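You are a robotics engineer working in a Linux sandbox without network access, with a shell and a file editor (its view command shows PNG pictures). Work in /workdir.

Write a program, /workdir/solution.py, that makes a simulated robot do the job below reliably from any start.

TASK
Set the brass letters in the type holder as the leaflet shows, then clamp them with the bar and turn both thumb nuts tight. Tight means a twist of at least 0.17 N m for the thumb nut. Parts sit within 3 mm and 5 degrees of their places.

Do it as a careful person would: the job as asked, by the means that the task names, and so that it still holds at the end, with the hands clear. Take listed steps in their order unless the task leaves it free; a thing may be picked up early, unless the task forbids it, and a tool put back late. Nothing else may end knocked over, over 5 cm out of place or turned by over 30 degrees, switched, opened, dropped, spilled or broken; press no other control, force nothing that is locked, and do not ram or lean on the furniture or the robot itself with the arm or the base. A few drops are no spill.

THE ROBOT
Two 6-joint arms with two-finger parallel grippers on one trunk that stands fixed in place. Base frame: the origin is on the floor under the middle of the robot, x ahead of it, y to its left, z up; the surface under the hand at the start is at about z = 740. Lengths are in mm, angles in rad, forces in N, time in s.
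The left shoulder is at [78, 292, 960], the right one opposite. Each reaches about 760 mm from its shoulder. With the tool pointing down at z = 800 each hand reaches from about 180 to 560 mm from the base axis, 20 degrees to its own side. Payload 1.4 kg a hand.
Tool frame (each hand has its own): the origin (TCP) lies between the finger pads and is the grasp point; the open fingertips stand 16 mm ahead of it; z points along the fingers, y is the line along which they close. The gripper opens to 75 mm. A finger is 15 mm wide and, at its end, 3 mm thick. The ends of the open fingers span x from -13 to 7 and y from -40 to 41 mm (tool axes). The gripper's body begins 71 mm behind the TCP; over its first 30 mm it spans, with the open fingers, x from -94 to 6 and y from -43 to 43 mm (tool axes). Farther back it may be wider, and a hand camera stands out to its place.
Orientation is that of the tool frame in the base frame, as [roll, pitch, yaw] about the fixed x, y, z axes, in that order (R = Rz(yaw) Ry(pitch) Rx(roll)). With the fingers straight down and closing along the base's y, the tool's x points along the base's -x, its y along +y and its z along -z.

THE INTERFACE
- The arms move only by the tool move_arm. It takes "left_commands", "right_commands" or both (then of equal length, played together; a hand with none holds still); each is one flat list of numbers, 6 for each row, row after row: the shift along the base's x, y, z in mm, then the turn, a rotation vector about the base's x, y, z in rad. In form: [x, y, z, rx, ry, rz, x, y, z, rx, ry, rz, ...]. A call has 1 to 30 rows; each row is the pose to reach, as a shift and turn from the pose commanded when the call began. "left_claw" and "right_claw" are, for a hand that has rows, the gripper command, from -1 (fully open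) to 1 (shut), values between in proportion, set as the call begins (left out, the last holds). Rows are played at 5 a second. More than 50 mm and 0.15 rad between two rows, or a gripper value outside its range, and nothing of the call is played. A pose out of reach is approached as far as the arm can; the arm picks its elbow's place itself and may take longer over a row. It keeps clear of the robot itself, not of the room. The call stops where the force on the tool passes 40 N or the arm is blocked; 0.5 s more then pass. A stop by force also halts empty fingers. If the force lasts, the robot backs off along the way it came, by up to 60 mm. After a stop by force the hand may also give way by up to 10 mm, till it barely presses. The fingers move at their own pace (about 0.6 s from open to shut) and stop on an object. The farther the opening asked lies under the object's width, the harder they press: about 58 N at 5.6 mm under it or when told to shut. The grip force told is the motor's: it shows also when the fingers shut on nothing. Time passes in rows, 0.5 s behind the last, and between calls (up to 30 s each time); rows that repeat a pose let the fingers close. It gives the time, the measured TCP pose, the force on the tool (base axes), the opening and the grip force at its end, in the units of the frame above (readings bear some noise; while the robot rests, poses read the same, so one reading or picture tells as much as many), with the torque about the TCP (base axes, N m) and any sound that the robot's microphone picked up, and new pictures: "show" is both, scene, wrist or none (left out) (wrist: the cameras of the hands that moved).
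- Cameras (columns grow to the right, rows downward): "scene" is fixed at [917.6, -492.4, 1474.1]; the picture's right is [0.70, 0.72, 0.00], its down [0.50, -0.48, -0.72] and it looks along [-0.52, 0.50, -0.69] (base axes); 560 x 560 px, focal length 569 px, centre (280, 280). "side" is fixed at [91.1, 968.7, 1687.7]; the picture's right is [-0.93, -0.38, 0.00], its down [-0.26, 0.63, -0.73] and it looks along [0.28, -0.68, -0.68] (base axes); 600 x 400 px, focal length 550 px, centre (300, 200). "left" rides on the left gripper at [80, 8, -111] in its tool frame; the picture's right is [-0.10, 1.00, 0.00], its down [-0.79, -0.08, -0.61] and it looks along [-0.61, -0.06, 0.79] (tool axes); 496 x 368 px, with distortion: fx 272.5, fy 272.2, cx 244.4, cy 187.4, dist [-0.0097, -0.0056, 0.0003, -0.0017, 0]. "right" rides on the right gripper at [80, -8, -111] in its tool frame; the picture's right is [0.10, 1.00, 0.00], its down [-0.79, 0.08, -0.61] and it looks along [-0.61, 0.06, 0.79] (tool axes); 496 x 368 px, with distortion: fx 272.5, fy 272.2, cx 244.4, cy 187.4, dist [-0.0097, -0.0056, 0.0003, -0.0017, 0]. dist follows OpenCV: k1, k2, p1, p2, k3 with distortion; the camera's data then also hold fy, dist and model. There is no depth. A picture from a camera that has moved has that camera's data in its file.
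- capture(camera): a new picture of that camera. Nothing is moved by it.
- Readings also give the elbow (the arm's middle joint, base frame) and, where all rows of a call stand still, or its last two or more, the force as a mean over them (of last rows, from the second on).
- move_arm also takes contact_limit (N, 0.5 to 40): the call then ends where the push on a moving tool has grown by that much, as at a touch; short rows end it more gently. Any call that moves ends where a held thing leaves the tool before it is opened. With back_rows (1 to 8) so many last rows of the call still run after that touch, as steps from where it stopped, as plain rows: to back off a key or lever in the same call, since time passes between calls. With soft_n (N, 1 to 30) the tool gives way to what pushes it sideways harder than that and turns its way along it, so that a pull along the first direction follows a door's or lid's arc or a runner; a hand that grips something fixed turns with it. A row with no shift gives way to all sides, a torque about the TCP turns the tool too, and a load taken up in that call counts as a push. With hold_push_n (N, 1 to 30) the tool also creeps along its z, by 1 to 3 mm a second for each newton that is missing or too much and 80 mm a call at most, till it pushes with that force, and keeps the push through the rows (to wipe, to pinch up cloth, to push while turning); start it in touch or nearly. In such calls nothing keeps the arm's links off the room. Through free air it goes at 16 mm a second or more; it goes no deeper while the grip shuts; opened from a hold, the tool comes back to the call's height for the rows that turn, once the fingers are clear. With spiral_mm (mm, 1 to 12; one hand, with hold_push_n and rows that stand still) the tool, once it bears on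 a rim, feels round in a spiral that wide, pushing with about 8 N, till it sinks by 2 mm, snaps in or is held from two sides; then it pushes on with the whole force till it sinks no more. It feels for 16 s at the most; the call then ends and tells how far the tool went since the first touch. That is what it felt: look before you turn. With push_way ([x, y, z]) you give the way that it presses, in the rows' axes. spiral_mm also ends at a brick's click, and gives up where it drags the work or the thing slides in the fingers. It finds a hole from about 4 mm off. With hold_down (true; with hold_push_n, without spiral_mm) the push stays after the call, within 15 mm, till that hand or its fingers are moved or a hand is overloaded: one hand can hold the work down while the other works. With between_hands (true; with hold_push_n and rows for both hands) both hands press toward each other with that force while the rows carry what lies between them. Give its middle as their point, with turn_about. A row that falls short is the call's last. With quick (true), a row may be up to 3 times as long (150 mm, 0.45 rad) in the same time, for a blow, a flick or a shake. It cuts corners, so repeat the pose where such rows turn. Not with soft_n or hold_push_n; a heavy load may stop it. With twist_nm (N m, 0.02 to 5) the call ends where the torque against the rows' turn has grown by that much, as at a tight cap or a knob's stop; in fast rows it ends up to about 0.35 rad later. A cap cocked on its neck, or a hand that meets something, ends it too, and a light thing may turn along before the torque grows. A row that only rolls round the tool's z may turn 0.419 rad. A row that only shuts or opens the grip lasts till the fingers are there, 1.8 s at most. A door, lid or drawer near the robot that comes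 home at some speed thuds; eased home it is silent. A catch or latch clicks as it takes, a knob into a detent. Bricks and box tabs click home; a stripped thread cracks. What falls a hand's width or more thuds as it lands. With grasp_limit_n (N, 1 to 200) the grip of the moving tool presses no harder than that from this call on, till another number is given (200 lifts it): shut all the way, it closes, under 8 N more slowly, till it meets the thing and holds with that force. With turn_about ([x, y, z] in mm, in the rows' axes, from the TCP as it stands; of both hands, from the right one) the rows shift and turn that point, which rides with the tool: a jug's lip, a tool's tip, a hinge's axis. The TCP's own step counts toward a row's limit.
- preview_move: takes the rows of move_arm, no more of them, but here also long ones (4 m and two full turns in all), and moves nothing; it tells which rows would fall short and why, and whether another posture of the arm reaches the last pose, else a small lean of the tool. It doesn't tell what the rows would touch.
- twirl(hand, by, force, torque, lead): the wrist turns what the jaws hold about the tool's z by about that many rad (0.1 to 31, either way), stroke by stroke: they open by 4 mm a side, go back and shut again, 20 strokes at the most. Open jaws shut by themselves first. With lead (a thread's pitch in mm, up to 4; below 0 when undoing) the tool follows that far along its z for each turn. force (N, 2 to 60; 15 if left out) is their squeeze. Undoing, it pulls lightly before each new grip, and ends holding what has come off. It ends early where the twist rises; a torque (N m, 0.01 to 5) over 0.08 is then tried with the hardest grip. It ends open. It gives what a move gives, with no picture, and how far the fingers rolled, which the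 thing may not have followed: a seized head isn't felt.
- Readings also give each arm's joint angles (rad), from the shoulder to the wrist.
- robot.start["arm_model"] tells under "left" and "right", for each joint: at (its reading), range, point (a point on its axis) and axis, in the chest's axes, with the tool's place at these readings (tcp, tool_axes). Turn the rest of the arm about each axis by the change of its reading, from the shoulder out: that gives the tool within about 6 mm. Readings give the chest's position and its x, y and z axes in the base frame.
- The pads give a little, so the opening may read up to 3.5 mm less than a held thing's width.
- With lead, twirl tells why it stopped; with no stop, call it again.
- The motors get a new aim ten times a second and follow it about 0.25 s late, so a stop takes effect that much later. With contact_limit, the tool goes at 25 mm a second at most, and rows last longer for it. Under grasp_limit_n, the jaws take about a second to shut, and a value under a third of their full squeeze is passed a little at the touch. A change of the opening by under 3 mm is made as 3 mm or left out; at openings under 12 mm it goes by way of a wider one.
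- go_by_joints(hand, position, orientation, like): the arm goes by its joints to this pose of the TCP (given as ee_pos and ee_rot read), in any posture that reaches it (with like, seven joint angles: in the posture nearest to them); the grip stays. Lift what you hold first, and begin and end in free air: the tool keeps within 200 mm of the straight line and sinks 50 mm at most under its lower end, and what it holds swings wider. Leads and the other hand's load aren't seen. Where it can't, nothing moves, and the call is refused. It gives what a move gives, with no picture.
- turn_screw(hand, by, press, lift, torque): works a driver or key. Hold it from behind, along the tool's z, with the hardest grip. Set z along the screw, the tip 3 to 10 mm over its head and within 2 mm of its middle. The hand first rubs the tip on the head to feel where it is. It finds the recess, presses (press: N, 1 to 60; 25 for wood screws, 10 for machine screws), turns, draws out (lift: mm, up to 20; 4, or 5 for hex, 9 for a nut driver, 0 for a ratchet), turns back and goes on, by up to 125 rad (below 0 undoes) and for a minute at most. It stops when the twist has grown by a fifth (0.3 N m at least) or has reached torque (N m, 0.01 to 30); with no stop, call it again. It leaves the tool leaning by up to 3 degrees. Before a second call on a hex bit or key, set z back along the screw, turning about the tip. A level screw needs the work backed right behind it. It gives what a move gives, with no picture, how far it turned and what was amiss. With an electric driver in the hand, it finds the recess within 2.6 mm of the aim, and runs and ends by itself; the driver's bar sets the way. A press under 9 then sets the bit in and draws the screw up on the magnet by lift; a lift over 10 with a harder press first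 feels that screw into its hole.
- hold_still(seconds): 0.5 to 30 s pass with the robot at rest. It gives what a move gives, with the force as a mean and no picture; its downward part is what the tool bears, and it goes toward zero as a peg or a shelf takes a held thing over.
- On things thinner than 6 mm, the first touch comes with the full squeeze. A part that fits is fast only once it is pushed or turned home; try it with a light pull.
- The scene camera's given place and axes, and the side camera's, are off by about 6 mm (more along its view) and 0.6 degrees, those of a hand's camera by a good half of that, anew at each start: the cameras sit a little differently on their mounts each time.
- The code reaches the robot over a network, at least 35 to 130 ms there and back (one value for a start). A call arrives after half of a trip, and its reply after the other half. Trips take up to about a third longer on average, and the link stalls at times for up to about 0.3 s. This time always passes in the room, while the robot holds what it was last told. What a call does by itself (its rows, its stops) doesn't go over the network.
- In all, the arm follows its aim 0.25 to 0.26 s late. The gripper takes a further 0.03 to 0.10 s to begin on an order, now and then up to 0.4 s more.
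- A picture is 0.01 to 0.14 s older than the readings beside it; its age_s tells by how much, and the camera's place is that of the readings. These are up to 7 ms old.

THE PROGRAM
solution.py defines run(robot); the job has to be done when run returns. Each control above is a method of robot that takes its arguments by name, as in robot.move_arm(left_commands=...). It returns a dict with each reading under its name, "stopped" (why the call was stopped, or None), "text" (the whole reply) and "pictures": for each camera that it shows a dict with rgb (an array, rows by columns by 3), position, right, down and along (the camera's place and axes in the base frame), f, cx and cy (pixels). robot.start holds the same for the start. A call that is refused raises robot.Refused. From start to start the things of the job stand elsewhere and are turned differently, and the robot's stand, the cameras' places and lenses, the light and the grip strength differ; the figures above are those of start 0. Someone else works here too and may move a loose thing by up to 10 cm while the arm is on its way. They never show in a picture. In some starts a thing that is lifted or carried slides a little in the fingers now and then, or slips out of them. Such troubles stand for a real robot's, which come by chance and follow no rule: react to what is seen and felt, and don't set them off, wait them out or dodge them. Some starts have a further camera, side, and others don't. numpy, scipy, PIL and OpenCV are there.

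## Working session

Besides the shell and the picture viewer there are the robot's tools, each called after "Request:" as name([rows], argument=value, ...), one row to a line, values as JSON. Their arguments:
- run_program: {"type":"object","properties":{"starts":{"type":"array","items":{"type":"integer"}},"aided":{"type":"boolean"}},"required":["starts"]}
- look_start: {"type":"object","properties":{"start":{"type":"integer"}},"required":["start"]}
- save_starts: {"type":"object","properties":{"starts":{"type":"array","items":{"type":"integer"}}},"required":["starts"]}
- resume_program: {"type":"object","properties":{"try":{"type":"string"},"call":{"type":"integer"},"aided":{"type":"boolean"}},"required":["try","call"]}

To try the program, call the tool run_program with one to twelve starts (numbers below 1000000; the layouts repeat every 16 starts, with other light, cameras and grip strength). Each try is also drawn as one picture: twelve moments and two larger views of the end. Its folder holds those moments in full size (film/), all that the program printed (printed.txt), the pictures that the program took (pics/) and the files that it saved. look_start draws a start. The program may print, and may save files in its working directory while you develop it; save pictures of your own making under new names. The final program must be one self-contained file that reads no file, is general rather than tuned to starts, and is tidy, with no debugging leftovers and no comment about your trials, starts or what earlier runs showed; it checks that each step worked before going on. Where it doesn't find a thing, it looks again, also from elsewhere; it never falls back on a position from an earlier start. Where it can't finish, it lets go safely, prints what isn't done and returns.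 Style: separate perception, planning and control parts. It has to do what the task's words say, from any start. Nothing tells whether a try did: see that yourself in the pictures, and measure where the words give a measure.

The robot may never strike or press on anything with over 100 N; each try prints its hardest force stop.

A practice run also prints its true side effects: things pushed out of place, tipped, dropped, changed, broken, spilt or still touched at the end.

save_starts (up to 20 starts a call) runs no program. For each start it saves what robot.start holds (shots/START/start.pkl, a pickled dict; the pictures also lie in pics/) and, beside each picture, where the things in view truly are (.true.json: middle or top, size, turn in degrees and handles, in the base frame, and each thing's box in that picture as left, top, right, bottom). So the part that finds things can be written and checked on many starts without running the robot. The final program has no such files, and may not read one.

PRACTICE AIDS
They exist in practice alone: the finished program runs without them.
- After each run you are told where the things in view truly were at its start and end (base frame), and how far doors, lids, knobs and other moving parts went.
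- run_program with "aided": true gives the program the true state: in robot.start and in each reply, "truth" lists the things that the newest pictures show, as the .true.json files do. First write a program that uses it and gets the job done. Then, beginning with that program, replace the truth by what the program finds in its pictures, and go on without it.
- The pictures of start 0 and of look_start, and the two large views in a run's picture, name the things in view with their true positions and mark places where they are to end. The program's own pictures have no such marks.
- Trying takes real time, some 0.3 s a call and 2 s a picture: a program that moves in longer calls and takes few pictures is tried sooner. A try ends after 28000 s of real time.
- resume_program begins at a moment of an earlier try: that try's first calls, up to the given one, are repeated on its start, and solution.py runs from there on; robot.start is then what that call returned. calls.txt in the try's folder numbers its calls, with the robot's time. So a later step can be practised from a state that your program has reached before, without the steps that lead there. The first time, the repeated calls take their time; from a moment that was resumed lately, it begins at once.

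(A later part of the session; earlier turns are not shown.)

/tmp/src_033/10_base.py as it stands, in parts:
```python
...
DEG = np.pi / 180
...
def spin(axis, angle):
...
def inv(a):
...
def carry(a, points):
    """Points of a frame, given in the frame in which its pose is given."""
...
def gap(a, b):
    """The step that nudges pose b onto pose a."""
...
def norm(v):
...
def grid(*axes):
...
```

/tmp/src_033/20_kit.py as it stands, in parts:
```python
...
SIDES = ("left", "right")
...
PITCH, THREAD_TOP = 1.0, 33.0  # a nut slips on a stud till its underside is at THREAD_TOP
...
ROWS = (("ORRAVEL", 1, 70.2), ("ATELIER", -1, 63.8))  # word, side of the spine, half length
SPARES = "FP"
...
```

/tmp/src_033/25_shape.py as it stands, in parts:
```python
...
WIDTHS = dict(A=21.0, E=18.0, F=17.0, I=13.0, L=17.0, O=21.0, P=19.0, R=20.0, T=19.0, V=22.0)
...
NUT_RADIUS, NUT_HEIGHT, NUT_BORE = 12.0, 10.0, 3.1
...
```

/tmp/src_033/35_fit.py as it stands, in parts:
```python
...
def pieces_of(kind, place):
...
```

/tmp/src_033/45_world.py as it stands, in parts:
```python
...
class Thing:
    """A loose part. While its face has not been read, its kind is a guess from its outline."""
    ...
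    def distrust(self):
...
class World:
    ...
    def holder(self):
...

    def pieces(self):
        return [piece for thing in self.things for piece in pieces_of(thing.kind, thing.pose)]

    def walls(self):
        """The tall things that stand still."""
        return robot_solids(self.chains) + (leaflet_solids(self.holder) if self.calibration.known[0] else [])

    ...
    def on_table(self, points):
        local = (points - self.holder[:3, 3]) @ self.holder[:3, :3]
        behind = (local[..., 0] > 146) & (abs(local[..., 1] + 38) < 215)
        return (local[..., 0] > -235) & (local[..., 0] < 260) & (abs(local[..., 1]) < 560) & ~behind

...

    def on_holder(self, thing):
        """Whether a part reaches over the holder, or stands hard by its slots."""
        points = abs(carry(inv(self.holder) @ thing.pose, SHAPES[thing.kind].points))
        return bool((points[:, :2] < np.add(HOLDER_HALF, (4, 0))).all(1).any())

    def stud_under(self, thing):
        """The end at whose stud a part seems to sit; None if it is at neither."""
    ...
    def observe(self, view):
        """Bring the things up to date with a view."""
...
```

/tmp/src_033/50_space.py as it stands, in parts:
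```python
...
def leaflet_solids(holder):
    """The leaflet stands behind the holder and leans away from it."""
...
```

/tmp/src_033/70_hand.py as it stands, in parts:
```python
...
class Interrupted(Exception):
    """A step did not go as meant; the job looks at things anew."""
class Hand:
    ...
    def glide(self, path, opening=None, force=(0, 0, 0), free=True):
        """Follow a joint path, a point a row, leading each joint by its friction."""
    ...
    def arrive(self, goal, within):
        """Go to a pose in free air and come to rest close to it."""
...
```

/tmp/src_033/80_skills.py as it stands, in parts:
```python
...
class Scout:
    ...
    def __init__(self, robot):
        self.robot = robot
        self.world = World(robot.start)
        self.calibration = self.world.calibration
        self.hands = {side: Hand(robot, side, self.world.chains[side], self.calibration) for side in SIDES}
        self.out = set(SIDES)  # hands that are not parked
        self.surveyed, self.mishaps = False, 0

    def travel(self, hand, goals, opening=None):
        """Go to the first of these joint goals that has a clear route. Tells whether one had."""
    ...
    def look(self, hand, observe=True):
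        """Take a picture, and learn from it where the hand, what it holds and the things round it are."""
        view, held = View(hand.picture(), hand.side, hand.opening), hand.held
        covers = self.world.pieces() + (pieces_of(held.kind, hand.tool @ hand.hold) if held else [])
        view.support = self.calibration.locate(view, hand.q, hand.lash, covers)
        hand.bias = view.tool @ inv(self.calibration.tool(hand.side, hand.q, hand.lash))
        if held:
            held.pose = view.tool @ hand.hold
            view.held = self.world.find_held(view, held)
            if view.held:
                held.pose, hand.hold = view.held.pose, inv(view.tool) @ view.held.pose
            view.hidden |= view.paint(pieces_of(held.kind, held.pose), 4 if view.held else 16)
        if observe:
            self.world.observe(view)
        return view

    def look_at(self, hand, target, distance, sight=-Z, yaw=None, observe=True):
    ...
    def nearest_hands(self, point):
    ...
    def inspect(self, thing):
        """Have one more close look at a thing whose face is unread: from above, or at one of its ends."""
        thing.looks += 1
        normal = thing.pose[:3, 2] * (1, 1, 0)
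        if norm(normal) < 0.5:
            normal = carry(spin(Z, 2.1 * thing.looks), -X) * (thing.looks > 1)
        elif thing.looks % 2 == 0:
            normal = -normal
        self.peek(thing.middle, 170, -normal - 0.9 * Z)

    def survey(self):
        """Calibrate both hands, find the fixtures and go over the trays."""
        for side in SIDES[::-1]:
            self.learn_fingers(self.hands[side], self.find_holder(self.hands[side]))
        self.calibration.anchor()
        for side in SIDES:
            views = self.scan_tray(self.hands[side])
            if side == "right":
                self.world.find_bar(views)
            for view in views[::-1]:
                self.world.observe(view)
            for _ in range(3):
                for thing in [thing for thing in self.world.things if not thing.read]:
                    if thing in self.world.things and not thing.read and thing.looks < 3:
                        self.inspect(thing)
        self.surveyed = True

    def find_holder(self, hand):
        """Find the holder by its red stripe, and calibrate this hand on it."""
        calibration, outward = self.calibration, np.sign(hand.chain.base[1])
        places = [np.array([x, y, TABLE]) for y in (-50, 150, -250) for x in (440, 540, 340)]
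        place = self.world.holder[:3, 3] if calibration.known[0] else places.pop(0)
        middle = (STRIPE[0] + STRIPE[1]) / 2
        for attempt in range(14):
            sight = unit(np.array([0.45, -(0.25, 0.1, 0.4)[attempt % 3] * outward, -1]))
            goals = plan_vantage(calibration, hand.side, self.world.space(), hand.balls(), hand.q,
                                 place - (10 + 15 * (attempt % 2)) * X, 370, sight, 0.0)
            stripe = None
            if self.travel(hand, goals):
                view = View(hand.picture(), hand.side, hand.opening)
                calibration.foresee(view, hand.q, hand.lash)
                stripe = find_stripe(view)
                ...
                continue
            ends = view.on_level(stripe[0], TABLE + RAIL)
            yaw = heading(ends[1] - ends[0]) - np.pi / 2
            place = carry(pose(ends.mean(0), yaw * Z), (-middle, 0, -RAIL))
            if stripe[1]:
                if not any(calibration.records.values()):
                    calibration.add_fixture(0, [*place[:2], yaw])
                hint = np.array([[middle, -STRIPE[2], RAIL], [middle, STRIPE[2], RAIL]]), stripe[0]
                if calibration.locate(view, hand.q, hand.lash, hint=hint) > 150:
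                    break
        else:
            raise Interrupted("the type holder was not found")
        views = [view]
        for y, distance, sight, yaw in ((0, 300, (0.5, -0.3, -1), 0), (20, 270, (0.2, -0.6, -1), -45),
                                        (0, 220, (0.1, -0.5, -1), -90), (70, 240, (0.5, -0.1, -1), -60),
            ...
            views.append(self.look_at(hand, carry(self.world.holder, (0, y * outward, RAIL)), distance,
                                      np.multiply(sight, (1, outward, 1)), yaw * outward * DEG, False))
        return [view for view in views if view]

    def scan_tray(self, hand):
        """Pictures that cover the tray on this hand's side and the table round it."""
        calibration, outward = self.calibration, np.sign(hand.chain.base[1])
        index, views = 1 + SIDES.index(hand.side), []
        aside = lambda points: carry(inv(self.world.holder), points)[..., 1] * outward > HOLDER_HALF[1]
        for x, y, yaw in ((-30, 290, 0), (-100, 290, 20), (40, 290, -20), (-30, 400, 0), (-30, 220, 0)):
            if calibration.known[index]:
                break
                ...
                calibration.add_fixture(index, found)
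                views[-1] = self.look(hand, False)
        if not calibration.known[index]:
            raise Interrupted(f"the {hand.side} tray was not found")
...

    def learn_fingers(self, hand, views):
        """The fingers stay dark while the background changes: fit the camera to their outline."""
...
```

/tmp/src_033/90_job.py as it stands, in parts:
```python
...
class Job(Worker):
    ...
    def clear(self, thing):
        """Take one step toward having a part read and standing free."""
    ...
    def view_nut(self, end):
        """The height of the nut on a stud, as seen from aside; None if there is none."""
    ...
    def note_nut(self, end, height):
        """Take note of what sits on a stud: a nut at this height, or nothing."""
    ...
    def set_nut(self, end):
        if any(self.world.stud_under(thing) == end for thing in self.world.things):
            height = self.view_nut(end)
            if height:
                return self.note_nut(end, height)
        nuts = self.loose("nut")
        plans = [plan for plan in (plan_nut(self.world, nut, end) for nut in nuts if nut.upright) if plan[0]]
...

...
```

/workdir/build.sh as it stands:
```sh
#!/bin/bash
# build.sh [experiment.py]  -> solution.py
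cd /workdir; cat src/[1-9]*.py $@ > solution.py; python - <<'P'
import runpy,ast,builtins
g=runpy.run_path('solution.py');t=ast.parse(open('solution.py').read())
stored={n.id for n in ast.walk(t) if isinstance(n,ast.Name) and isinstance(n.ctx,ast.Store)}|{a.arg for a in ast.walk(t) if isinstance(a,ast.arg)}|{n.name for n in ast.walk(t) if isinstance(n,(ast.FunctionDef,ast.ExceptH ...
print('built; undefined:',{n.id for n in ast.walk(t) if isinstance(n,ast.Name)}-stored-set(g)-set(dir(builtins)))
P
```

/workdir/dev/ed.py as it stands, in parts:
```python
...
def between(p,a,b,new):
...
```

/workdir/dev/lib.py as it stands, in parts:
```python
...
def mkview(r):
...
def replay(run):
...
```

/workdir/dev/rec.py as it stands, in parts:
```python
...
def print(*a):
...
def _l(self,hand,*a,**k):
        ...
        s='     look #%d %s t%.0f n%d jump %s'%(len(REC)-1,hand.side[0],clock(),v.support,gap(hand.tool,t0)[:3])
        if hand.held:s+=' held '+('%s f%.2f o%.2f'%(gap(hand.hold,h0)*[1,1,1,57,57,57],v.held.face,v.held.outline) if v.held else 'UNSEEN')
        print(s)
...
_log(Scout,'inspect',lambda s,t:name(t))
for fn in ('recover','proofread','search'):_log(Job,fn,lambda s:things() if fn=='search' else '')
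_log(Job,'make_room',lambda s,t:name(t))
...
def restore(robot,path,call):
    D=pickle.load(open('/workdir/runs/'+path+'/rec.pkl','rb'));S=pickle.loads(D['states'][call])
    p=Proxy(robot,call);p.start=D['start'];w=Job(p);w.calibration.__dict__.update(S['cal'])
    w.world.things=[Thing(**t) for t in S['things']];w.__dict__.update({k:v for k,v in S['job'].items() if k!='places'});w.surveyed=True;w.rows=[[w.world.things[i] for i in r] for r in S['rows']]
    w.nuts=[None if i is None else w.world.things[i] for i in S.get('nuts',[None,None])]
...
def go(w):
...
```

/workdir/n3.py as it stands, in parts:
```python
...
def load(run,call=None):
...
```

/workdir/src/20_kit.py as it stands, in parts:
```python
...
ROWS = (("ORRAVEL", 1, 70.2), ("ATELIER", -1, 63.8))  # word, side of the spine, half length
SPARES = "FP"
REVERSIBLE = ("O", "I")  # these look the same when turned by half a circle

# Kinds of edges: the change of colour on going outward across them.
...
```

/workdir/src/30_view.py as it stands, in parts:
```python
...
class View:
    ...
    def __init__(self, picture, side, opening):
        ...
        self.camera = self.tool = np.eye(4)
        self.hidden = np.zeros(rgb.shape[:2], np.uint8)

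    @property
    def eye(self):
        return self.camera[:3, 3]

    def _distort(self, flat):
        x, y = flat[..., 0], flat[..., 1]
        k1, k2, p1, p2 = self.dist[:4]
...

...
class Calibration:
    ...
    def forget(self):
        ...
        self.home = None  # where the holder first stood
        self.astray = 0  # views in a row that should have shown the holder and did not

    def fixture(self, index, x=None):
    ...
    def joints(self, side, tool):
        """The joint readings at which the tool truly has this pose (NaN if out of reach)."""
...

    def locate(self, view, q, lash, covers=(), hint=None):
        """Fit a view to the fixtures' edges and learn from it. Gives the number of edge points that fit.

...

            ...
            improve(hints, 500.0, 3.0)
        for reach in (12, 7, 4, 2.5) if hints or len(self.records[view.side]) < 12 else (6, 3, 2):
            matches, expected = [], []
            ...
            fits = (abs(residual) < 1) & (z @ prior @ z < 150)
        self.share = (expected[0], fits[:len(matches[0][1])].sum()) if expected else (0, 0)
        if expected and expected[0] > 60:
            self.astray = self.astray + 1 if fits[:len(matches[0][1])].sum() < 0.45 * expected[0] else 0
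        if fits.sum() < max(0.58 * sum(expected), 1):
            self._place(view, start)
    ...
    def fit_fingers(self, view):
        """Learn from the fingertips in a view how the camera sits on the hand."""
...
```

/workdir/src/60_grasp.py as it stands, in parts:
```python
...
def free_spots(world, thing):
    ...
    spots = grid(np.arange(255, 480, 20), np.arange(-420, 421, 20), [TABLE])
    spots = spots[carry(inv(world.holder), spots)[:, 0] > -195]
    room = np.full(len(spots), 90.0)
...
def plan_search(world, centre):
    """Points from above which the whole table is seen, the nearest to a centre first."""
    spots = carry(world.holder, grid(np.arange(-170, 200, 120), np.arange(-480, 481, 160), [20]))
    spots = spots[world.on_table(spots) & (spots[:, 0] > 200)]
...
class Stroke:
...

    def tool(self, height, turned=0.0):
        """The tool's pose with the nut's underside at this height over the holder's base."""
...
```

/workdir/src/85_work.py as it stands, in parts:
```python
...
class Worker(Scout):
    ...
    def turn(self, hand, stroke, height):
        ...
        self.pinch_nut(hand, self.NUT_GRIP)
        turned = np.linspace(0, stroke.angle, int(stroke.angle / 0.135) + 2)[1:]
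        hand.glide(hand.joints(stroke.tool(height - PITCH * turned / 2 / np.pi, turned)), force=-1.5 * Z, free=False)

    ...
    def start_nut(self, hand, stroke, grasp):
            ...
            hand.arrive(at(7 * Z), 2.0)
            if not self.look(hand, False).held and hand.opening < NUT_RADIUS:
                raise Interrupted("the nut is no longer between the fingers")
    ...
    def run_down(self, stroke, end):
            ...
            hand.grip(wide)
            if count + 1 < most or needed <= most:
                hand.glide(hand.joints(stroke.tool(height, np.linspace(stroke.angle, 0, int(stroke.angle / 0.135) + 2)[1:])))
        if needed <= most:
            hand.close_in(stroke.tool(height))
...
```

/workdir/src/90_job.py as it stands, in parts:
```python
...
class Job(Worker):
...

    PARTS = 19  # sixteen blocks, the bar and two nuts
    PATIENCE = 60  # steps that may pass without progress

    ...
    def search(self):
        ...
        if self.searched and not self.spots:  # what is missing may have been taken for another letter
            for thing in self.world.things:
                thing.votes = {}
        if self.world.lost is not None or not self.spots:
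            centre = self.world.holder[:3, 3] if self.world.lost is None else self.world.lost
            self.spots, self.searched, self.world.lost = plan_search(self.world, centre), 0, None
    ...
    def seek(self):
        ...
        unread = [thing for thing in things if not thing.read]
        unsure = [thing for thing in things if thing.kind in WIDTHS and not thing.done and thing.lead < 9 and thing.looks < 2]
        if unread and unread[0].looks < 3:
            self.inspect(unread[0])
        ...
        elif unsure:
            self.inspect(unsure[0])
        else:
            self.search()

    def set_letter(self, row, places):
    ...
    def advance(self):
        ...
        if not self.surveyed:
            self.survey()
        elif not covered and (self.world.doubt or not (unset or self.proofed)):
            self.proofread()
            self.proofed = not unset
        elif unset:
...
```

```bash
cd /workdir && PYTHONPATH=. python - <<'P'
from dev.ed import *
f='src/30_view.py'
between(f,"        self.share = (","        if fits.sum() < max(",'''        if expected and expected[0] > 40:
            self.astray = self.astray + 1 if fits[:len(matches[0][1])].sum() < 0.25 * expected[0] else 0
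''')
f='src/45_world.py'
sub(f,'''    def pieces(self):''','''    @property
    def bench(self):
        """The frame in which the table and the leaflet are known."""
        return self.holder if self.calibration.home is None else self.calibration.home

    def pieces(self):''')
sub(f,"leaflet_solids(self.holder)","leaflet_solids(self.bench)")
sub(f,"local = (points - self.holder[:3, 3]) @ self.holder[:3, :3]\n        behind","local = carry(inv(self.bench), points)\n        behind")
sub(f,'''    def on_holder(self, thing):''','''    def surplus(self, thing):
        """Whether more blocks bear this one's letter than the kit has."""
        return sum(other.read and other.kind == thing.kind for other in self.things) > KIT.count(thing.kind)

    def on_holder(self, thing):''')
sub('src/20_kit.py','SPARES = "FP"\n','SPARES = "FP"\nKIT = ROWS[0][0] + ROWS[1][0] + SPARES\n')
f='src/60_grasp.py'
sub(f,"spots[carry(inv(world.holder), spots)[:, 0] > -195]","spots[carry(inv(world.bench), spots)[:, 0] > -195]")
sub(f,"spots = carry(world.holder, grid(np.arange(-170","spots = carry(world.bench, grid(np.arange(-170")
f='src/80_skills.py'
sub(f,"        if observe:\n            self.world.observe(view)\n        return view\n",'''        if observe and not self.calibration.astray:
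            self.world.observe(view)
        return view

    def take_aim(self, hand):
        """The last look before the hand goes down to the holder."""
        view = self.look(hand, False)
        if self.calibration.astray > 1:
            raise Interrupted("the holder is not where it was")
        return view
''')
sub(f,'''        """Have one more close look at a thing whose face is unread: from above, or at one of its ends."""''','''        """Have one more close look at a thing: from above, at its face, or else at its other end."""''')
sub(f,"        elif thing.looks % 2 == 0:\n","        elif thing.read:\n            normal = 1.5 * carry(spin(Z, 0.4 * (-1) ** thing.looks), normal)\n        elif thing.looks % 2 == 0:\n")
sub(f,'''        for side in SIDES[::-1]:
            self.learn_fingers(self.hands[side], self.find_holder(self.hands[side]))
''','''        self.calibration.forget()
        self.world.things = []
        for side in SIDES[::-1]:
            self.calibrate(self.hands[side])
''')
sub(f,'''"""Find the holder by its red stripe, and calibrate this hand on it."""''','''"""Find the holder by its red stripe, and fit this hand's camera to it. Gives that view."""''')
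sub(f,"for attempt in range(14):","for attempt in range(self.mishaps, self.mishaps + 14):")
between(f,"                if calibration.locate(view, hand.q, hand.lash, hint=hint) > 150:","        for y, distance, sight, yaw in",'''                view.support = calibration.locate(view, hand.q, hand.lash, hint=hint)
                if view.support > 120:
                    return view
        raise Interrupted("the type holder was not found")

    def follow_holder(self):
        """Find the holder anew after it has been moved, with all that is in it."""
        world, before = self.world, self.world.holder
        riders = [thing for thing in world.things if thing.done or world.on_holder(thing)]
        self.calibration.astray, world.doubt = 0, True
        self.find_holder(self.nearest_hands(before[:3, 3])[0])
        for thing in riders:
            thing.pose = world.holder @ inv(before) @ thing.pose

    def calibrate(self, hand):
        """Learn an arm's errors from views of the holder, and from its fingers how the camera sits."""
        views, outward = [self.find_holder(hand)], np.sign(hand.chain.base[1])
''')
sub(f,'''yaw * outward * DEG, False))
        return [view for view in views if view]

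    def scan_tray''','''yaw * outward * DEG, False))
        views = [view for view in views if view]
        if sum(view.support < 100 for view in views) > 1 + self.mishaps:
            raise Interrupted(f"the {hand.side} hand's views of the holder do not agree")
        blend = copy(views[0])  # the fingers stay dark while the background changes
        blend.rgb = np.percentile([view.rgb for view in views], 75, axis=0).astype(np.float32)
        self.calibration.fit_fingers(blend)

    def scan_tray''')
between(f,"    def learn_fingers(",None,"\n")
f='src/85_work.py'
sub(f,"            self.look(hand, False)\n            if last:","            self.take_aim(hand)\n            if last:")
sub(f,"        self.look(hand, False)\n        hand.arrive(goal @","        self.take_aim(hand)\n        hand.arrive(goal @")
sub(f,"if not self.look(hand, False).held and","if not self.take_aim(hand).held and")
sub(f,'''            if count + 1 < most or needed <= most:
                hand.glide(hand.joints(stroke.tool(height, np.linspace(stroke.angle, 0, int(stroke.angle / 0.135) + 2)[1:])))
''','''            if count + 1 < most or needed <= most:  # the way back is higher, lest a finger catch on the bar
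                hand.go(stroke.tool(height + NUT_HEIGHT, stroke.angle), 5.0)
                hand.glide(hand.joints(stroke.tool(height + NUT_HEIGHT, stroke.angle - stroke.steps)))
                hand.arrive(stroke.tool(height + NUT_HEIGHT), 4.0)
                hand.go(stroke.tool(height), 4.0)
''')
sub(f,'''        turned = np.linspace(0, stroke.angle, int(stroke.angle / 0.135) + 2)[1:]
        hand.glide(hand.joints(stroke.tool(height - PITCH * turned / 2 / np.pi, turned)), force=-1.5 * Z, free=False)''',
'''        tools = stroke.tool(height - PITCH * stroke.steps / 2 / np.pi, stroke.steps)
        hand.glide(hand.joints(tools), force=-1.5 * Z, free=False)''')
sub('src/60_grasp.py','''    def tool(self, height, turned=0.0):''','''    @property
    def steps(self):
        return np.linspace(0, self.angle, int(self.angle / 0.135) + 2)[1:]

    def tool(self, height, turned=0.0):''')
f='src/90_job.py'
sub(f,"    PARTS = 19  # sixteen blocks, the bar and two nuts\n","    PARTS = len(KIT) + 3  # the blocks, the bar and two nuts\n")
sub(f,'''            for thing in self.world.things:
                thing.votes = {}
''','''            for thing in self.world.things:
                thing.looks = 0
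                thing.distrust()
''')
between(f,"        unsure = [thing for","        if unread and unread[0]",'''        blocks = sorted((thing for thing in things if thing.kind in WIDTHS and thing.read and not thing.done),
                        key=lambda block: (not self.world.surplus(block), block.lead))
        unsure = [block for block in blocks if (block.lead < 9 or self.world.surplus(block)) and block.looks < 2]
        lying = [block for block in blocks if not block.upright and block.kind not in SPARES]
''')
sub(f,'''            self.inspect(unsure[0])
        else:''','''            self.inspect(unsure[0])
        elif lying and (len(things) >= self.PARTS or self.world.surplus(lying[0])):
            self.clear(lying[0])  # a face is read best from above
        else:''')
sub(f,'''            self.survey()
        elif not covered''','''            self.survey()
        elif self.calibration.astray > 1:
            self.follow_holder()
        elif not covered''')
sub('dev/rec.py',"for fn in ('recover','proofread','search')","for fn in ('recover','proofread','search','follow_holder')")
sub('dev/rec.py',"s+=' held '+","s+=(' ASTRAY%d'%self.calibration.astray if self.calibration.astray else '')+' held '+")
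P
sed -i 's/cal.locate(v,r\[.q.\],r\[.lash.\],cov);e,f=cal.share/cal.locate(v,r["q"],r["lash"],cov);e=f=0;out+=["#%d:%d"%(i,cal.astray)]*(cal.astray>0)/; /np.percentile/d' u5.py; ./build.sh dev/rec.py e4.py; grep -n "def carry" -A6 src/10_base.py; python u5.py $(cd runs; ls -d 034_start2[6-9] 034_start3[1235-7] 033_* 028_* 029_start1[78] 029_start2[123]) | cut -c1-200
```

```text
built; undefined: set()
41:def carry(a, points):
42-    """Points of a frame, given in the frame in which its pose is given."""
43-    points = np.asarray(points, float)
44-    moved = points @ np.swapaxes(a[..., :3, :3], -1, -2)
45-    return moved + (a[..., None, :3, 3] if points.ndim > 1 else a[..., :3, 3])
46-
47-
028_start10 
028_start11 
028_start12 
028_start13 
028_start14 
028_start15 
028_start20 
028_start25 
029_start17 
029_start18 
029_start21 
029_start22 
029_start23 #44:1
033_start16 
033_start19 
033_start21 
033_start24 
034_start26 
034_start27 
034_start28 
034_start29 #165:1 #166:1 #167:1 #168:1
034_start31 
034_start32 
034_start33 
034_start35 
034_start36 
034_start37 
```

```bash
cd /workdir && sed -i 's/n=cal.locate(v,r\["q"\]/cal.astray=0;n=cal.locate(v,r["q"]/' u5.py; grep -n "look #16[3-9]" -B1 -A1 runs/034_start29/log.txt | cut -c1-140 | head -30; python vw.py 034_start29 164,165,166,167 4 0.6
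```

```text
343-     stands L False 0.85 [ 0.2 -1.2] 0.2
344:     look #163 r t1466 n155 jump [ 0. -0.  0.]
345-     stands L True 0.98 [ 0.9 -2.5] -0.4
--
352-     stands R True 0.99 [0.5 0.2] 0.7
353:     look #164 r t1473 n92 jump [ 0.8 -0.   0.3]
354:     look #165 r t1476 n0 jump [ 0. -0.  0.]
355-     bar end #165 [ 444.8 -434.8  756.8] 1.53 0.78 0.92
356:     look #166 r t1481 n81 jump [ 0.1 -0.5 -0.2]
357:     look #167 r t1485 n74 jump [-0.6  1.   0.7]
358-     bar end #167 [ 219.9 -426.9  756.5] 1.64 0.80 0.97
--
360-  pick bar(332,-431,760) right w21 cost 1.4 last  [t1485 c861]
361:     look #168 r t1489 n0 jump [0. 0. 0.]
362-  lay_bar   [t1496 c870]
363:     look #169 r t1502 n104 jump [ 0.2 -0.1 -1.1] held [ 0.  -0.1  0.4 -0.  -0.3 -0.2] f0.17 o0.91
364-       go      [ 0.9 -0.7 49.1] [ 2.5 -0.7 50.6] F[-0.7 -1.2 -3.3]
```

View /tmp/a.png

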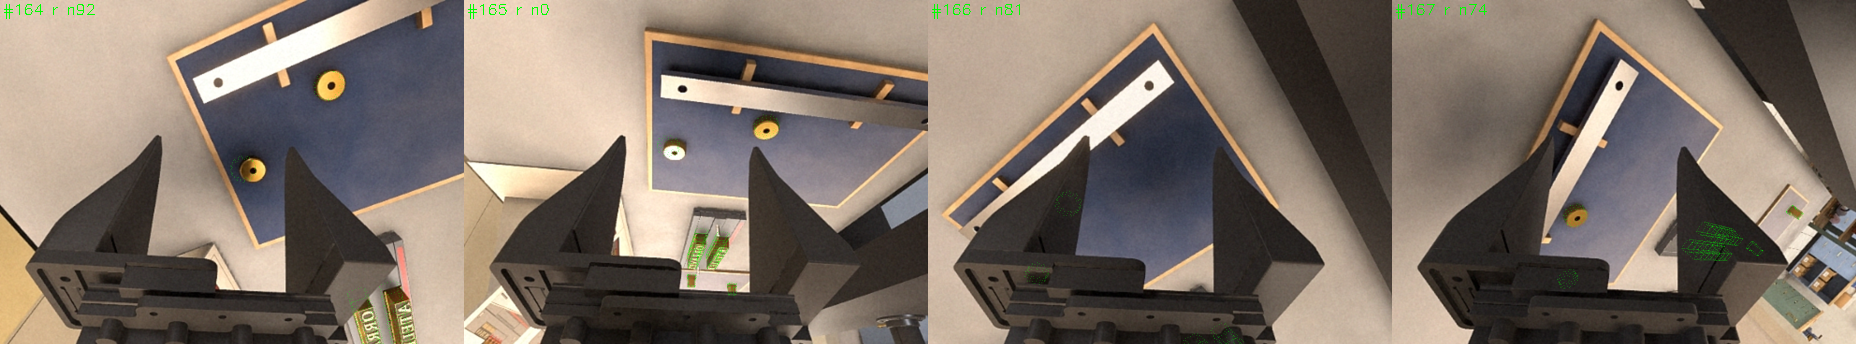

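```bash
cd /workdir && PYTHONPATH=. python - <<'P'
from dev.ed import *
f='src/30_view.py'
sub(f,"        self.astray = 0  # views in a row that should have shown the holder and did not\n","")
between(f,"        if expected and expected[0] > 40:","        if fits.sum() < max(",'''        if expected and expected[0] > 40 and norm(view.eye - self.fixture(0)[:3, 3]) < 380:
            view.holder_there = fits[:len(matches[0][1])].sum() > 0.25 * expected[0]
''')
sub(f,"covers=(), hint=None):","covers=(), hint=None, wide=False):")
sub(f,"if hints or len(self.records[view.side]) < 12 else","if wide or hints or len(self.records[view.side]) < 12 else")
sub(f,"        self.hidden = np.zeros(rgb.shape[:2], np.uint8)\n",'''        self.hidden = np.zeros(rgb.shape[:2], np.uint8)
        self.support, self.holder_there, self.held = 0, None, None  # edge points that fit; None: it does not tell
''')
f='src/80_skills.py'
sub(f,"        view.support = self.calibration.locate(view, hand.q, hand.lash, covers)\n",'''        for wide in (False, True):
            view.support = view.support or self.calibration.locate(view, hand.q, hand.lash, covers, wide=wide)
        if view.holder_there is not None:
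            self.astray = 0 if view.holder_there else self.astray + 1
''')
sub(f,"if observe and not self.calibration.astray:","if observe and (view.holder_there or view.holder_there is None):")
sub(f,"self.calibration.astray","self.astray",2)
sub(f,"        self.surveyed, self.mishaps = False, 0\n","        self.surveyed, self.mishaps = False, 0\n        self.astray = 0  # views in a row that should have shown the holder and did not\n")
sub('src/90_job.py',"self.calibration.astray","self.astray")
sub('dev/rec.py',"self.calibration.astray","self.astray",2)
P
cat > u5.py <<'P'
from dev.lib import *
for run in sys.argv[1:]:
    R,w=replay('runs/'+run);cal=w.calibration;cal.home=w.holder;cal.solve=lambda:None;out=[]
    for i,r in enumerate(R):
        if i<26 or 'x' not in r or r['n']:continue
        cal.x=r['x'].copy();cal.records={s:[0]*20 for s in SIDES};v=mkview(r)
        w.things=[Thing(k,p,rd,grain=g,done=dn) for k,p,rd,dn,g in r['things']]
        cov=w.pieces()+(pieces_of(r['held'][0],r['tool']@r['held'][1]) if r['held'] else [])
        n=cal.locate(v,r['q'],r['lash'],cov);t=v.tool;m=n or cal.locate(v,r['q'],r['lash'],cov,wide=True)
        out.append('#%d:%d %s'%(i,m,gap(v.tool,t)[:3].round(0)) if m and not n else 'X' if v.holder_there==False else '.')
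    print(run,' '.join(out))
P
./build.sh dev/rec.py e4.py; python u5.py $(cd runs; ls -d 034_start2[6-9] 034_start3[1-7] 033_* 029_start2[123]) | cut -c1-300
```

```text
built; undefined: set()
029_start21 #34:34 [-2.  2.  3.] . . . . . . . . . . . . . . . . . .
029_start22 . . . . . . . . . #66:43 [-0.  0.  0.] . . . . #95:82 [-0.  0.  0.] . . . . . . . . . .
029_start23 . X . . . . . . #134:130 [ 0. -0. -0.] . . . #141:88 [-0. -0. -1.] . .
033_start16 . . . . . . #130:96 [-0.  0.  0.] . .
033_start19 .
033_start21 #33:21 [0. 2. 4.] . . . . . . #88:86 [-0.  0. -0.] . . . . .
033_start24 . . . . . . . . . . . . . . . . . #138:33 [-1. -1.  1.] .
034_start26 .
034_start27 . . . .
034_start28 . . . . . .
034_start29 . . . . . . . . . . . . . . . #176:94 [-2. -1.  1.]
034_start31 . . .
034_start32 . . . . . . . . . . . . . . .
034_start33 .
034_start34 . . . . #133:24 [ 1. -0.  1.] . . . . . X X X X . X X X X X X X X . X X X X X X X X X X . X X X X X X X X X X X X X X X X X X X X X X X X X X X X X X X X X X X X #246:61 [-0.  1.  0.] X X X
034_start35 .
034_start36 . . . . . . . . . . . . . . . . . . . . . . . . #176:32 [ 0. -0.  1.] . .
034_start37 . . . .
```

```bash
cd /workdir && PYTHONPATH=. python - <<'P'
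from dev.ed import *
f='src/30_view.py'
sub(f,"covers=(), hint=None, wide=False):","covers=(), hint=None):")
sub(f,"if wide or hints or","if hints or")
sub('src/80_skills.py','''        for wide in (False, True):
            view.support = view.support or self.calibration.locate(view, hand.q, hand.lash, covers, wide=wide)
''',"        view.support = self.calibration.locate(view, hand.q, hand.lash, covers)\n")
sub('dev/rec.py',"w.calibration.__dict__.update(S['cal'])\n","w.calibration.__dict__.update(S['cal']);w.calibration.home=S['cal'].get('home',w.world.holder)\n")
import pickle
print([k for k in pickle.load(open('runs/034_start34/rec.pkl','rb'))['states'] if 900<k<1130])
print([k for k in pickle.load(open('runs/034_start31/rec.pkl','rb'))['states'] if 690<k<740])
P
cat e5.py; grep -n "^ *109[0-9]\|^ *110[0-9]" runs/034_start34/calls.txt | cut -c1-100 | head -20
```

```text
[952, 972, 1006, 1055, 1106, 1112, 1115, 1122, 1129]
[693, 714, 720, 725, 730, 735, 738]
def run(robot):
    LIMIT[0]=2100;go(restore(robot,'026_start5',762))
1090:1090 2043.8 s move_arm
1091:1091 2049.7 s move_arm
1092:1092 2051.7 s move_arm
1093:1093 2053.6 s move_arm
1094:1094 2055.6 s move_arm
1095:1095 2056.9 s move_arm
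1096:1096 2058.3 s move_arm
1097:1097 2059.7 s move_arm
1098:1098 2060.8 s move_arm
1099:1099 2062.0 s move_arm
1100:1100 2062.0 s preview_move
1101:1101 2064.0 s move_arm
1102:1102 2068.8 s move_arm
1103:1103 2073.7 s move_arm
1104:1104 2078.4 s move_arm
1105:1105 2083.3 s move_arm
1106:1106 2083.3 s capture
1107:1107 2084.7 s preview_move
1108:1108 2086.6 s move_arm
1109:1109 2086.7 s capture
```

```bash
cd /workdir && printf "def run(robot):\n    LIMIT[0]=3200;go(restore(robot,'034_start34',1106))\n" > e5.py && ./build.sh dev/rec.py e5.py
```

```text
built; undefined: set()
```

Request:
resume_program(try="034_start34", call=1106)

```text
start 34: the program ran to its end; ended at 2492 s after 244 calls; force stops 0; side effects: none; picture: runs/035_start34/film.png
truly, at the start (base frame, mm): type holder middle [530.0, -5.0, 758.0], turned -90.0 degrees; letter o block middle [382.0, 335.0, 763.0], turned -170.0 degrees; letter r block middle [403.0, 220.0, 763.0], turned -90.0 degrees; letter r block middle [397.0, -459.0, 755.0], turned -74.0 degrees; letter a block middle [586.0, 424.0, 750.0], turned -57.0 degrees; letter v block middle [532.0, -453.0, 755.0], turned 13.0 degrees; letter e block middle [643.0, 297.0, 763.0], turned -98.0 degrees; letter l block middle [573.0, 274.0, 763.0], turned 79.0 degrees; letter a block middle [365.0, 287.0, 763.0], turned -179.0 degrees; letter t block middle [467.0, -220.0, 763.0], turned -90.0 degrees; letter e block middle [399.0, 180.0, 763.0], turned 166.0 degrees; letter l block middle [471.0, 250.0, 763.0], turned 120.0 degrees; letter i block middle [473.0, 140.0, 746.0], turned -28.0 degrees; letter e block middle [607.0, 219.0, 763.0], turned 28.0 degrees; letter r block middle [532.0, -220.0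, 763.0], turned -90.0 degrees; clamp bar middle [500.0, -370.0, 760.0], turned 0.0 degrees
truly, at the end (base frame, mm): type holder middle [530.0, -5.0, 758.0], turned -82.0 degrees; letter o block middle [559.0, -61.0, 763.0], turned -82.0 degrees; letter r block middle [553.0, -21.0, 763.0], turned -82.0 degrees; letter r block middle [502.0, 44.0, 763.0], turned -82.0 degrees; letter a block middle [550.0, -1.0, 763.0], turned -82.0 degrees; letter v block middle [547.0, 20.0, 763.0], turned -82.0 degrees; letter e block middle [505.0, 25.0, 763.0], turned -82.0 degrees; letter l block middle [508.0, -6.0, 763.0], turned -82.0 degrees; letter a block middle [517.0, -61.0, 763.0], turned -82.0 degrees; letter t block middle [514.0, -41.0, 763.0], turned -82.0 degrees; letter e block middle [511.0, -23.0, 763.0], turned -82.0 degrees; letter l block middle [542.0, 57.0, 763.0], turned -82.0 degrees; letter i block middle [506.0, 9.0, 763.0], turned 98.0 degrees; letter e block middle [544.0, 39.0, 763.0], turned -82.0 degrees; letter r block middle [556.0, -41.0, 763.0], turned -82.0 degrees; clamp bar middle [529.0, -6.0, 763.0], turned 98.0 degrees
Not done: tightening the right nut; tightening the left nut.
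END t2492 call 1350 mishaps 1 rows ['ORRAVEL', 'ATELIER'] F(535,220,763) P(404,286,763)
```

```bash
cd /workdir; grep -v "^       " runs/035_start34/log.txt | cut -c1-130 | head -50
```

```text
     look #0 l t2086 n82 jump [-0.1 -0.9  0.1]
     nut_height None
     look #1 l t2088 n0 jump [-0. -0.  0.]
     nut_height None
survey done t2088 [ 531.4   -4.6   -0.   501.2  285.3   -0.   501.  -294.4   -0. ]
F!(534,220,763) P!(403,285,763)
  follow_holder   [t2088 c1112]
  search   [t2091 c1115]
     look #3 l t2096 n95 jump [ 0.2  0.5 -0.2]
  search   [t2096 c1118]
     look #4 l t2099 n139 jump [ 0.  -0.5  0.3]
  search   [t2099 c1121]
     look #5 l t2102 n151 jump [ 0.4 -0.3 -0.7]
  search   [t2102 c1124]
     look #6 l t2105 n167 jump [-0.  -0.1 -1.7]
  search   [t2105 c1127]
     look #7 l t2107 n134 jump [ 0.3 -0.2 -1.6]
  search   [t2107 c1130]
     look #8 l t2112 n107 jump [ 0.6 -0.4  0.6]
  search   [t2112 c1133]
     look #9 l t2115 n150 jump [-0.2 -0.6 -0.3]
  search   [t2115 c1136]
     look #10 l t2120 n87 jump [0.2 0.4 0.4]
  search   [t2120 c1139]
     look #11 l t2123 n84 jump [-0.1 -0.5  0.2]
  search   [t2123 c1142]
     look #12 l t2128 n86 jump [0.3 0.3 0.1]
  search   [t2128 c1145]
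     look #13 r t2136 n158 jump [-0.   0.5  0.3]
  search   [t2136 c1150]
     look #14 r t2139 n146 jump [0.7 0.6 0.2]
  search   [t2139 c1153]
     look #15 l t2150 n56 jump [ 0.  -1.5  0.2]
  search   [t2150 c1158]
     look #16 r t2161 n153 jump [0.5 0.7 0.7]
  search   [t2161 c1163]
     look #17 l t2170 n45 jump [-0.   0.   0.1]
  search   [t2170 c1168]
     look #18 l t2173 n28 jump [0.  0.3 0. ]
  search   [t2173 c1171]
     look #19 l t2177 n46 jump [-0.1  0.4  0.1]
  search   [t2177 c1174]
     look #20 l t2180 n33 jump [0.1 0.3 0.3]
  search   [t2180 c1177]
     look #21 r t2191 n85 jump [0.2 0.2 0.3]
  search   [t2191 c1182]
     look #22 r t2194 n80 jump [-0.2 -0.1  1. ]
  search   [t2194 c1185]
     look #23 r t2199 n113 jump [ 0.1 -0.7  0.2]
  search   [t2199 c1188]
```

```bash
cd /workdir && PYTHONPATH=. python - <<'P'
from dev.ed import *
sub('src/90_job.py','''        if any(self.world.stud_under(thing) == end for thing in self.world.things):
            height = self.view_nut(end)
            if height:
                return self.note_nut(end, height)
''','''        height = self.view_nut(end)
        if height or self.astray:
            return height and self.note_nut(end, height)
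''')
sub('src/90_job.py','''        if height or self.astray:
            return height and self.note_nut(end, height)
''','''        if height:
            return self.note_nut(end, height)
''')
P
./build.sh dev/rec.py e5.py
```

```text
built; undefined: set()
```

Request:
resume_program(try="034_start34", call=1106)

```text
start 34: the program ran to its end; ended at 2220 s after 80 calls; force stops 0; side effects: none; picture: runs/036_start34/film.png
truly, at the start (base frame, mm): type holder middle [530.0, -5.0, 758.0], turned -90.0 degrees; letter o block middle [382.0, 335.0, 763.0], turned -170.0 degrees; letter r block middle [403.0, 220.0, 763.0], turned -90.0 degrees; letter r block middle [397.0, -459.0, 755.0], turned -74.0 degrees; letter a block middle [586.0, 424.0, 750.0], turned -57.0 degrees; letter v block middle [532.0, -453.0, 755.0], turned 13.0 degrees; letter e block middle [643.0, 297.0, 763.0], turned -98.0 degrees; letter l block middle [573.0, 274.0, 763.0], turned 79.0 degrees; letter a block middle [365.0, 287.0, 763.0], turned -179.0 degrees; letter t block middle [467.0, -220.0, 763.0], turned -90.0 degrees; letter e block middle [399.0, 180.0, 763.0], turned 166.0 degrees; letter l block middle [471.0, 250.0, 763.0], turned 120.0 degrees; letter i block middle [473.0, 140.0, 746.0], turned -28.0 degrees; letter e block middle [607.0, 219.0, 763.0], turned 28.0 degrees; letter r block middle [532.0, -220.0, 763.0], turned -90.0 degrees; clamp bar middle [500.0, -370.0, 760.0], turned 0.0 degrees
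truly, at the end (base frame, mm): type holder middle [530.0, -5.0, 758.0], turned -82.0 degrees; letter o block middle [559.0, -61.0, 763.0], turned -82.0 degrees; letter r block middle [553.0, -21.0, 763.0], turned -82.0 degrees; letter r block middle [502.0, 44.0, 763.0], turned -82.0 degrees; letter a block middle [550.0, -1.0, 763.0], turned -82.0 degrees; letter v block middle [547.0, 20.0, 763.0], turned -82.0 degrees; letter e block middle [505.0, 25.0, 763.0], turned -82.0 degrees; letter l block middle [508.0, -6.0, 763.0], turned -82.0 degrees; letter a block middle [517.0, -61.0, 763.0], turned -82.0 degrees; letter t block middle [514.0, -41.0, 763.0], turned -82.0 degrees; letter e block middle [511.0, -23.0, 763.0], turned -82.0 degrees; letter l block middle [542.0, 57.0, 763.0], turned -82.0 degrees; letter i block middle [506.0, 9.0, 763.0], turned 98.0 degrees; letter e block middle [544.0, 39.0, 763.0], turned -82.0 degrees; letter r block middle [556.0, -41.0, 763.0], turned -82.0 degrees; clamp bar middle [529.0, -6.0, 763.0], turned 98.0 degrees
The type is set and clamped.
END t2220 call 1186 mishaps 2 rows ['ORRAVEL', 'ATELIER'] F!(534,220,763) P!(403,285,763)
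```

```bash
cd /workdir; python - <<'P'
import glob,re
for d in sorted(glob.glob('runs/03[346]_*')):
    out=[];seen=[]
    for l in open(d+'/log.txt'):
        if 'pull_tight' in l:
            v=l.split('read')[1].split('tilt')[0].split()
            k=max([k for k in range(len(v)) if k==0 or seen[-k:]==v[:k]])
            out.append(l.split()[1]+':'+','.join(x[-3:] if x[0]!='-' else '-' for x in v[k+3:]));seen=v
    print(d[5:],' | '.join(out))
P
for s in 28 29 33; do grep -h -B4 "finds no way\|out of reach\|cannot get" runs/034_start$s/log.txt | grep -v "look #\|^--\|^       " | cut -c1-150; echo; done
```

```text
033_start16 0.27:.25,.27 | 0.27:.02,.05,.04,.06,.10,.07,.18,.25 | 0.34:.33
033_start19 0.26:.20,.18,.28 | 0.29:.03,.02,.07,.07,.13,.17,.25,.31 | 0.34:.32
033_start21 0.07:-,-,.02,.02,-,.00,-,-,.04,.05,.01 | 0.27:.29 | 0.30:-,-,.01,-,-,.01,.11,.03,.15,.20,.30 | 0.27:.28
033_start24 0.09:.03,.00,.02,.03,.00,.05,.00,.04,.01,.03,.05 | 0.32:.30 | 0.07:.03,.03,.04,.05,-,-,.05,.03,.04,.04,.08 | 0.30:.21,.10,.15,.15,.16,.32 | 0.34:.26,.37
034_start26 0.29:.15,.25 | 0.07:-,.01,.01,.02,.02,.04,.05,.05,.04,.03,.07 | 0.30:.29 | 0.30:.29
034_start27 0.29:.25,.31 | 0.30:.17,.22,.29 | 0.30:.30
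034_start28 0.26:.27 | 0.27:.15,.20,.18,.25,.26,.21,.16,.07,.17,.27 | 0.32:.33
034_start29 0.06:-,.04,.01,.05,.04,.03,.01,.01,-,.04,.02 | 0.03:.02,-,.01,.03,-,-,.04,-,-,.00 | 0.26:.07,.03,.07,.14,.16,.18,.27 | 0.09:.03,.05,.01,.01,.05,.01,-,.02,.00,.03,.01 | 0.27:.09,.20,.23,.20,.29 | 0.28:.28
034_start30 
034_start31 
034_start32 0.27:.23,.25 | 0.08:.04,-,.06,.06,.00,.02,.01,.05,.04,.04,.02 | 0.05:.01,.03,.02,.01,.05,.04,.03,.03,.03,.04,.02 | 0.28:.23,.16,.16,.08,.03,.27 | 0.34:.26,.34
034_start33 0.08:.04,.06,.01,.02,.00,-,.05,.01,-,.01,- | 0.34:.02,.04,.08,.19,.09,.21,.19,.27,.36 | 0.29:.21,.29 | 0.34:.33
034_start34 0.26:.23,.17,.07,.11,.27,.28
034_start35 0.32:.01,.05,.08,.13,.13,.15,.23,.28,.34 | 0.26:.10,.10,.19,.25 | 0.30:.32
034_start36 0.27:.25 | 0.28:.03,.01,.12,.02,.11,.29 | 0.37:.25,.37
034_start37 0.31:.24,.22,.11,.10,.10,.31 | 0.31:-,.05,.05,.01,.02,.07,.11,.08,.15,.16,.32 | 0.31:.29
036_start34 0.36:.24,.37 | 0.38:.39
     stands I True 0.99 [-0.7  0.8] -0.2
  pick E!(187,252,755) left w18 cost 2.4   [t850 c518]
Trying again: the left arm stopped: out of reach.
     preview: left hand would fall short: row 13 (row 13: the arm would me ... (row 13: the arm would meet the robot's body; short by 4.0 mm and 0.0 r
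     preview: left hand would fall short: row 17 (row 17: the arm would me ... (row 17: the arm would meet the robot's body; short by 5.0 mm and 0.0 r
     preview: left hand would fall short: row 22 (row 22: the arm would me ... (row 22: the arm would meet the robot's body; short by 4.0 mm and 0.0 r
     preview: left hand would fall short: row 19, 20 (row 19: the arm woul ... (row 19: the arm would meet the robot's body; short by 12.0 mm and 0.0 
Trying again: the left arm finds no way there.
     preview: left hand would fall short: row 12 (row 12: the arm would me ... (row 12: the arm would meet the robot's body; short by 6.0 mm and 0.0 r
     preview: left hand would fall short: row 18 (row 18: the arm would me ... (row 18: the arm would meet the robot's body; short by 7.0 mm and 0.0 r
     preview: left hand would fall short: row 16, 17, 18, 19 (row 16: the  ... (row 16: the arm would meet the robot's body; short by 12.0 mm and 0.0 
     preview: left hand would fall short: row 16, 17, 18, 19 (row 16: the  ... (row 16: the arm would meet the robot's body; short by 12.0 mm and 0.0 
Trying again: the left arm finds no way there.

     stands E True 0.95 [-0.8  0.2] -0.2
  pick L!(271,155,763) right w18 cost 1.4 last  [t1166 c659]
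Trying again: the right arm stopped: out of reach.
  pick L!(272,155,763) right w18 cost 1.5 last  [t1205 c677]
     preview: right hand would fall short: row 5, 6 (row 5: the arm would  ... (row 5: the arm would meet the robot's body; short by 6.0 mm and 0.0 ra
Trying again: the right arm cannot get at the L.

     stands A True 0.98 [-0.8 -0.2] -0.4
  pick T(184,-338,755) right w19 cost 2.4   [t629 c359]
Trying again: the right arm stopped: out of reach.
     preview: left hand would fall short: row 17, 18 (row 17: the arm woul ... (row 17: the arm would meet the robot's body; short by 7.0 mm and 0.035
     preview: left hand would fall short: row 24, 25 (row 24: the arm woul ... (row 24: the arm would meet the robot's body; short by 6.0 mm and 0.035
     preview: left hand would fall short: row 18, 19, 20, 21, 22 (row 18:  ... (row 18: the arm would meet the robot's body; short by 6.0 mm and 0.017
     preview: left hand would fall short: row 24, 25, 26, 27, 28 (row 24:  ... (row 24: the arm would meet the robot's body; short by 4.0 mm and 0.0 r
Trying again: the left arm finds no way there.
     preview: left hand would fall short: row 16, 17 (row 16: the arm woul ... (row 16: the arm would meet the robot's body; short by 6.0 mm and 0.035
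     preview: left hand would fall short: row 23, 24 (row 23: the arm woul ... (row 23: the arm would meet the robot's body; short by 5.0 mm and 0.017
     preview: left hand would fall short: row 17, 18, 19, 20 (row 17: the  ... (row 17: the arm would meet the robot's body; short by 4.0 mm and 0.0 r
     preview: left hand would fall short: row 26, 27, 28 (row 26: the arm  ... (row 26: the arm would meet the robot's body; short by 10.0 mm and 0.0 
Trying again: the left arm finds no way there.
     preview: left hand would fall short: row 18, 19 (row 18: the arm woul ... (row 18: the arm would meet the robot's body; short by 7.0 mm and 0.07 
     preview: left hand would fall short: row 24, 25 (row 24: the arm woul ... (row 24: the arm would meet the robot's body; short by 6.0 mm and 0.052
     preview: left hand would fall short: row 21, 22, 23, 24 (row 21: the  ... (row 21: the arm would meet the robot's body; short by 4.0 mm and 0.0 r
     preview: left hand would fall short: row 27, 28, 29 (row 27: the arm  ... (row 27: the arm would meet the robot's body; short by 10.0 mm and 0.0 
Trying again: the left arm finds no way there.
     preview: left hand would fall short: row 18, 19 (row 18: the arm woul ... (row 18: the arm would meet the robot's body; short by 7.0 mm and 0.052
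     preview: left hand would fall short: row 24, 25 (row 24: the arm woul ... (row 24: the arm would meet the robot's body; short by 7.0 mm and 0.035
     preview: left hand would fall short: row 20, 21, 22, 23, 24 (row 20:  ... (row 20: the arm would meet the robot's body; short by 6.0 mm and 0.0 r
     preview: left hand would fall short: row 25, 26, 27, 28, 29 (row 25:  ... (row 25: the arm would meet the robot's body; short by 5.0 mm and 0.0 r
Trying again: the left arm finds no way there.
```

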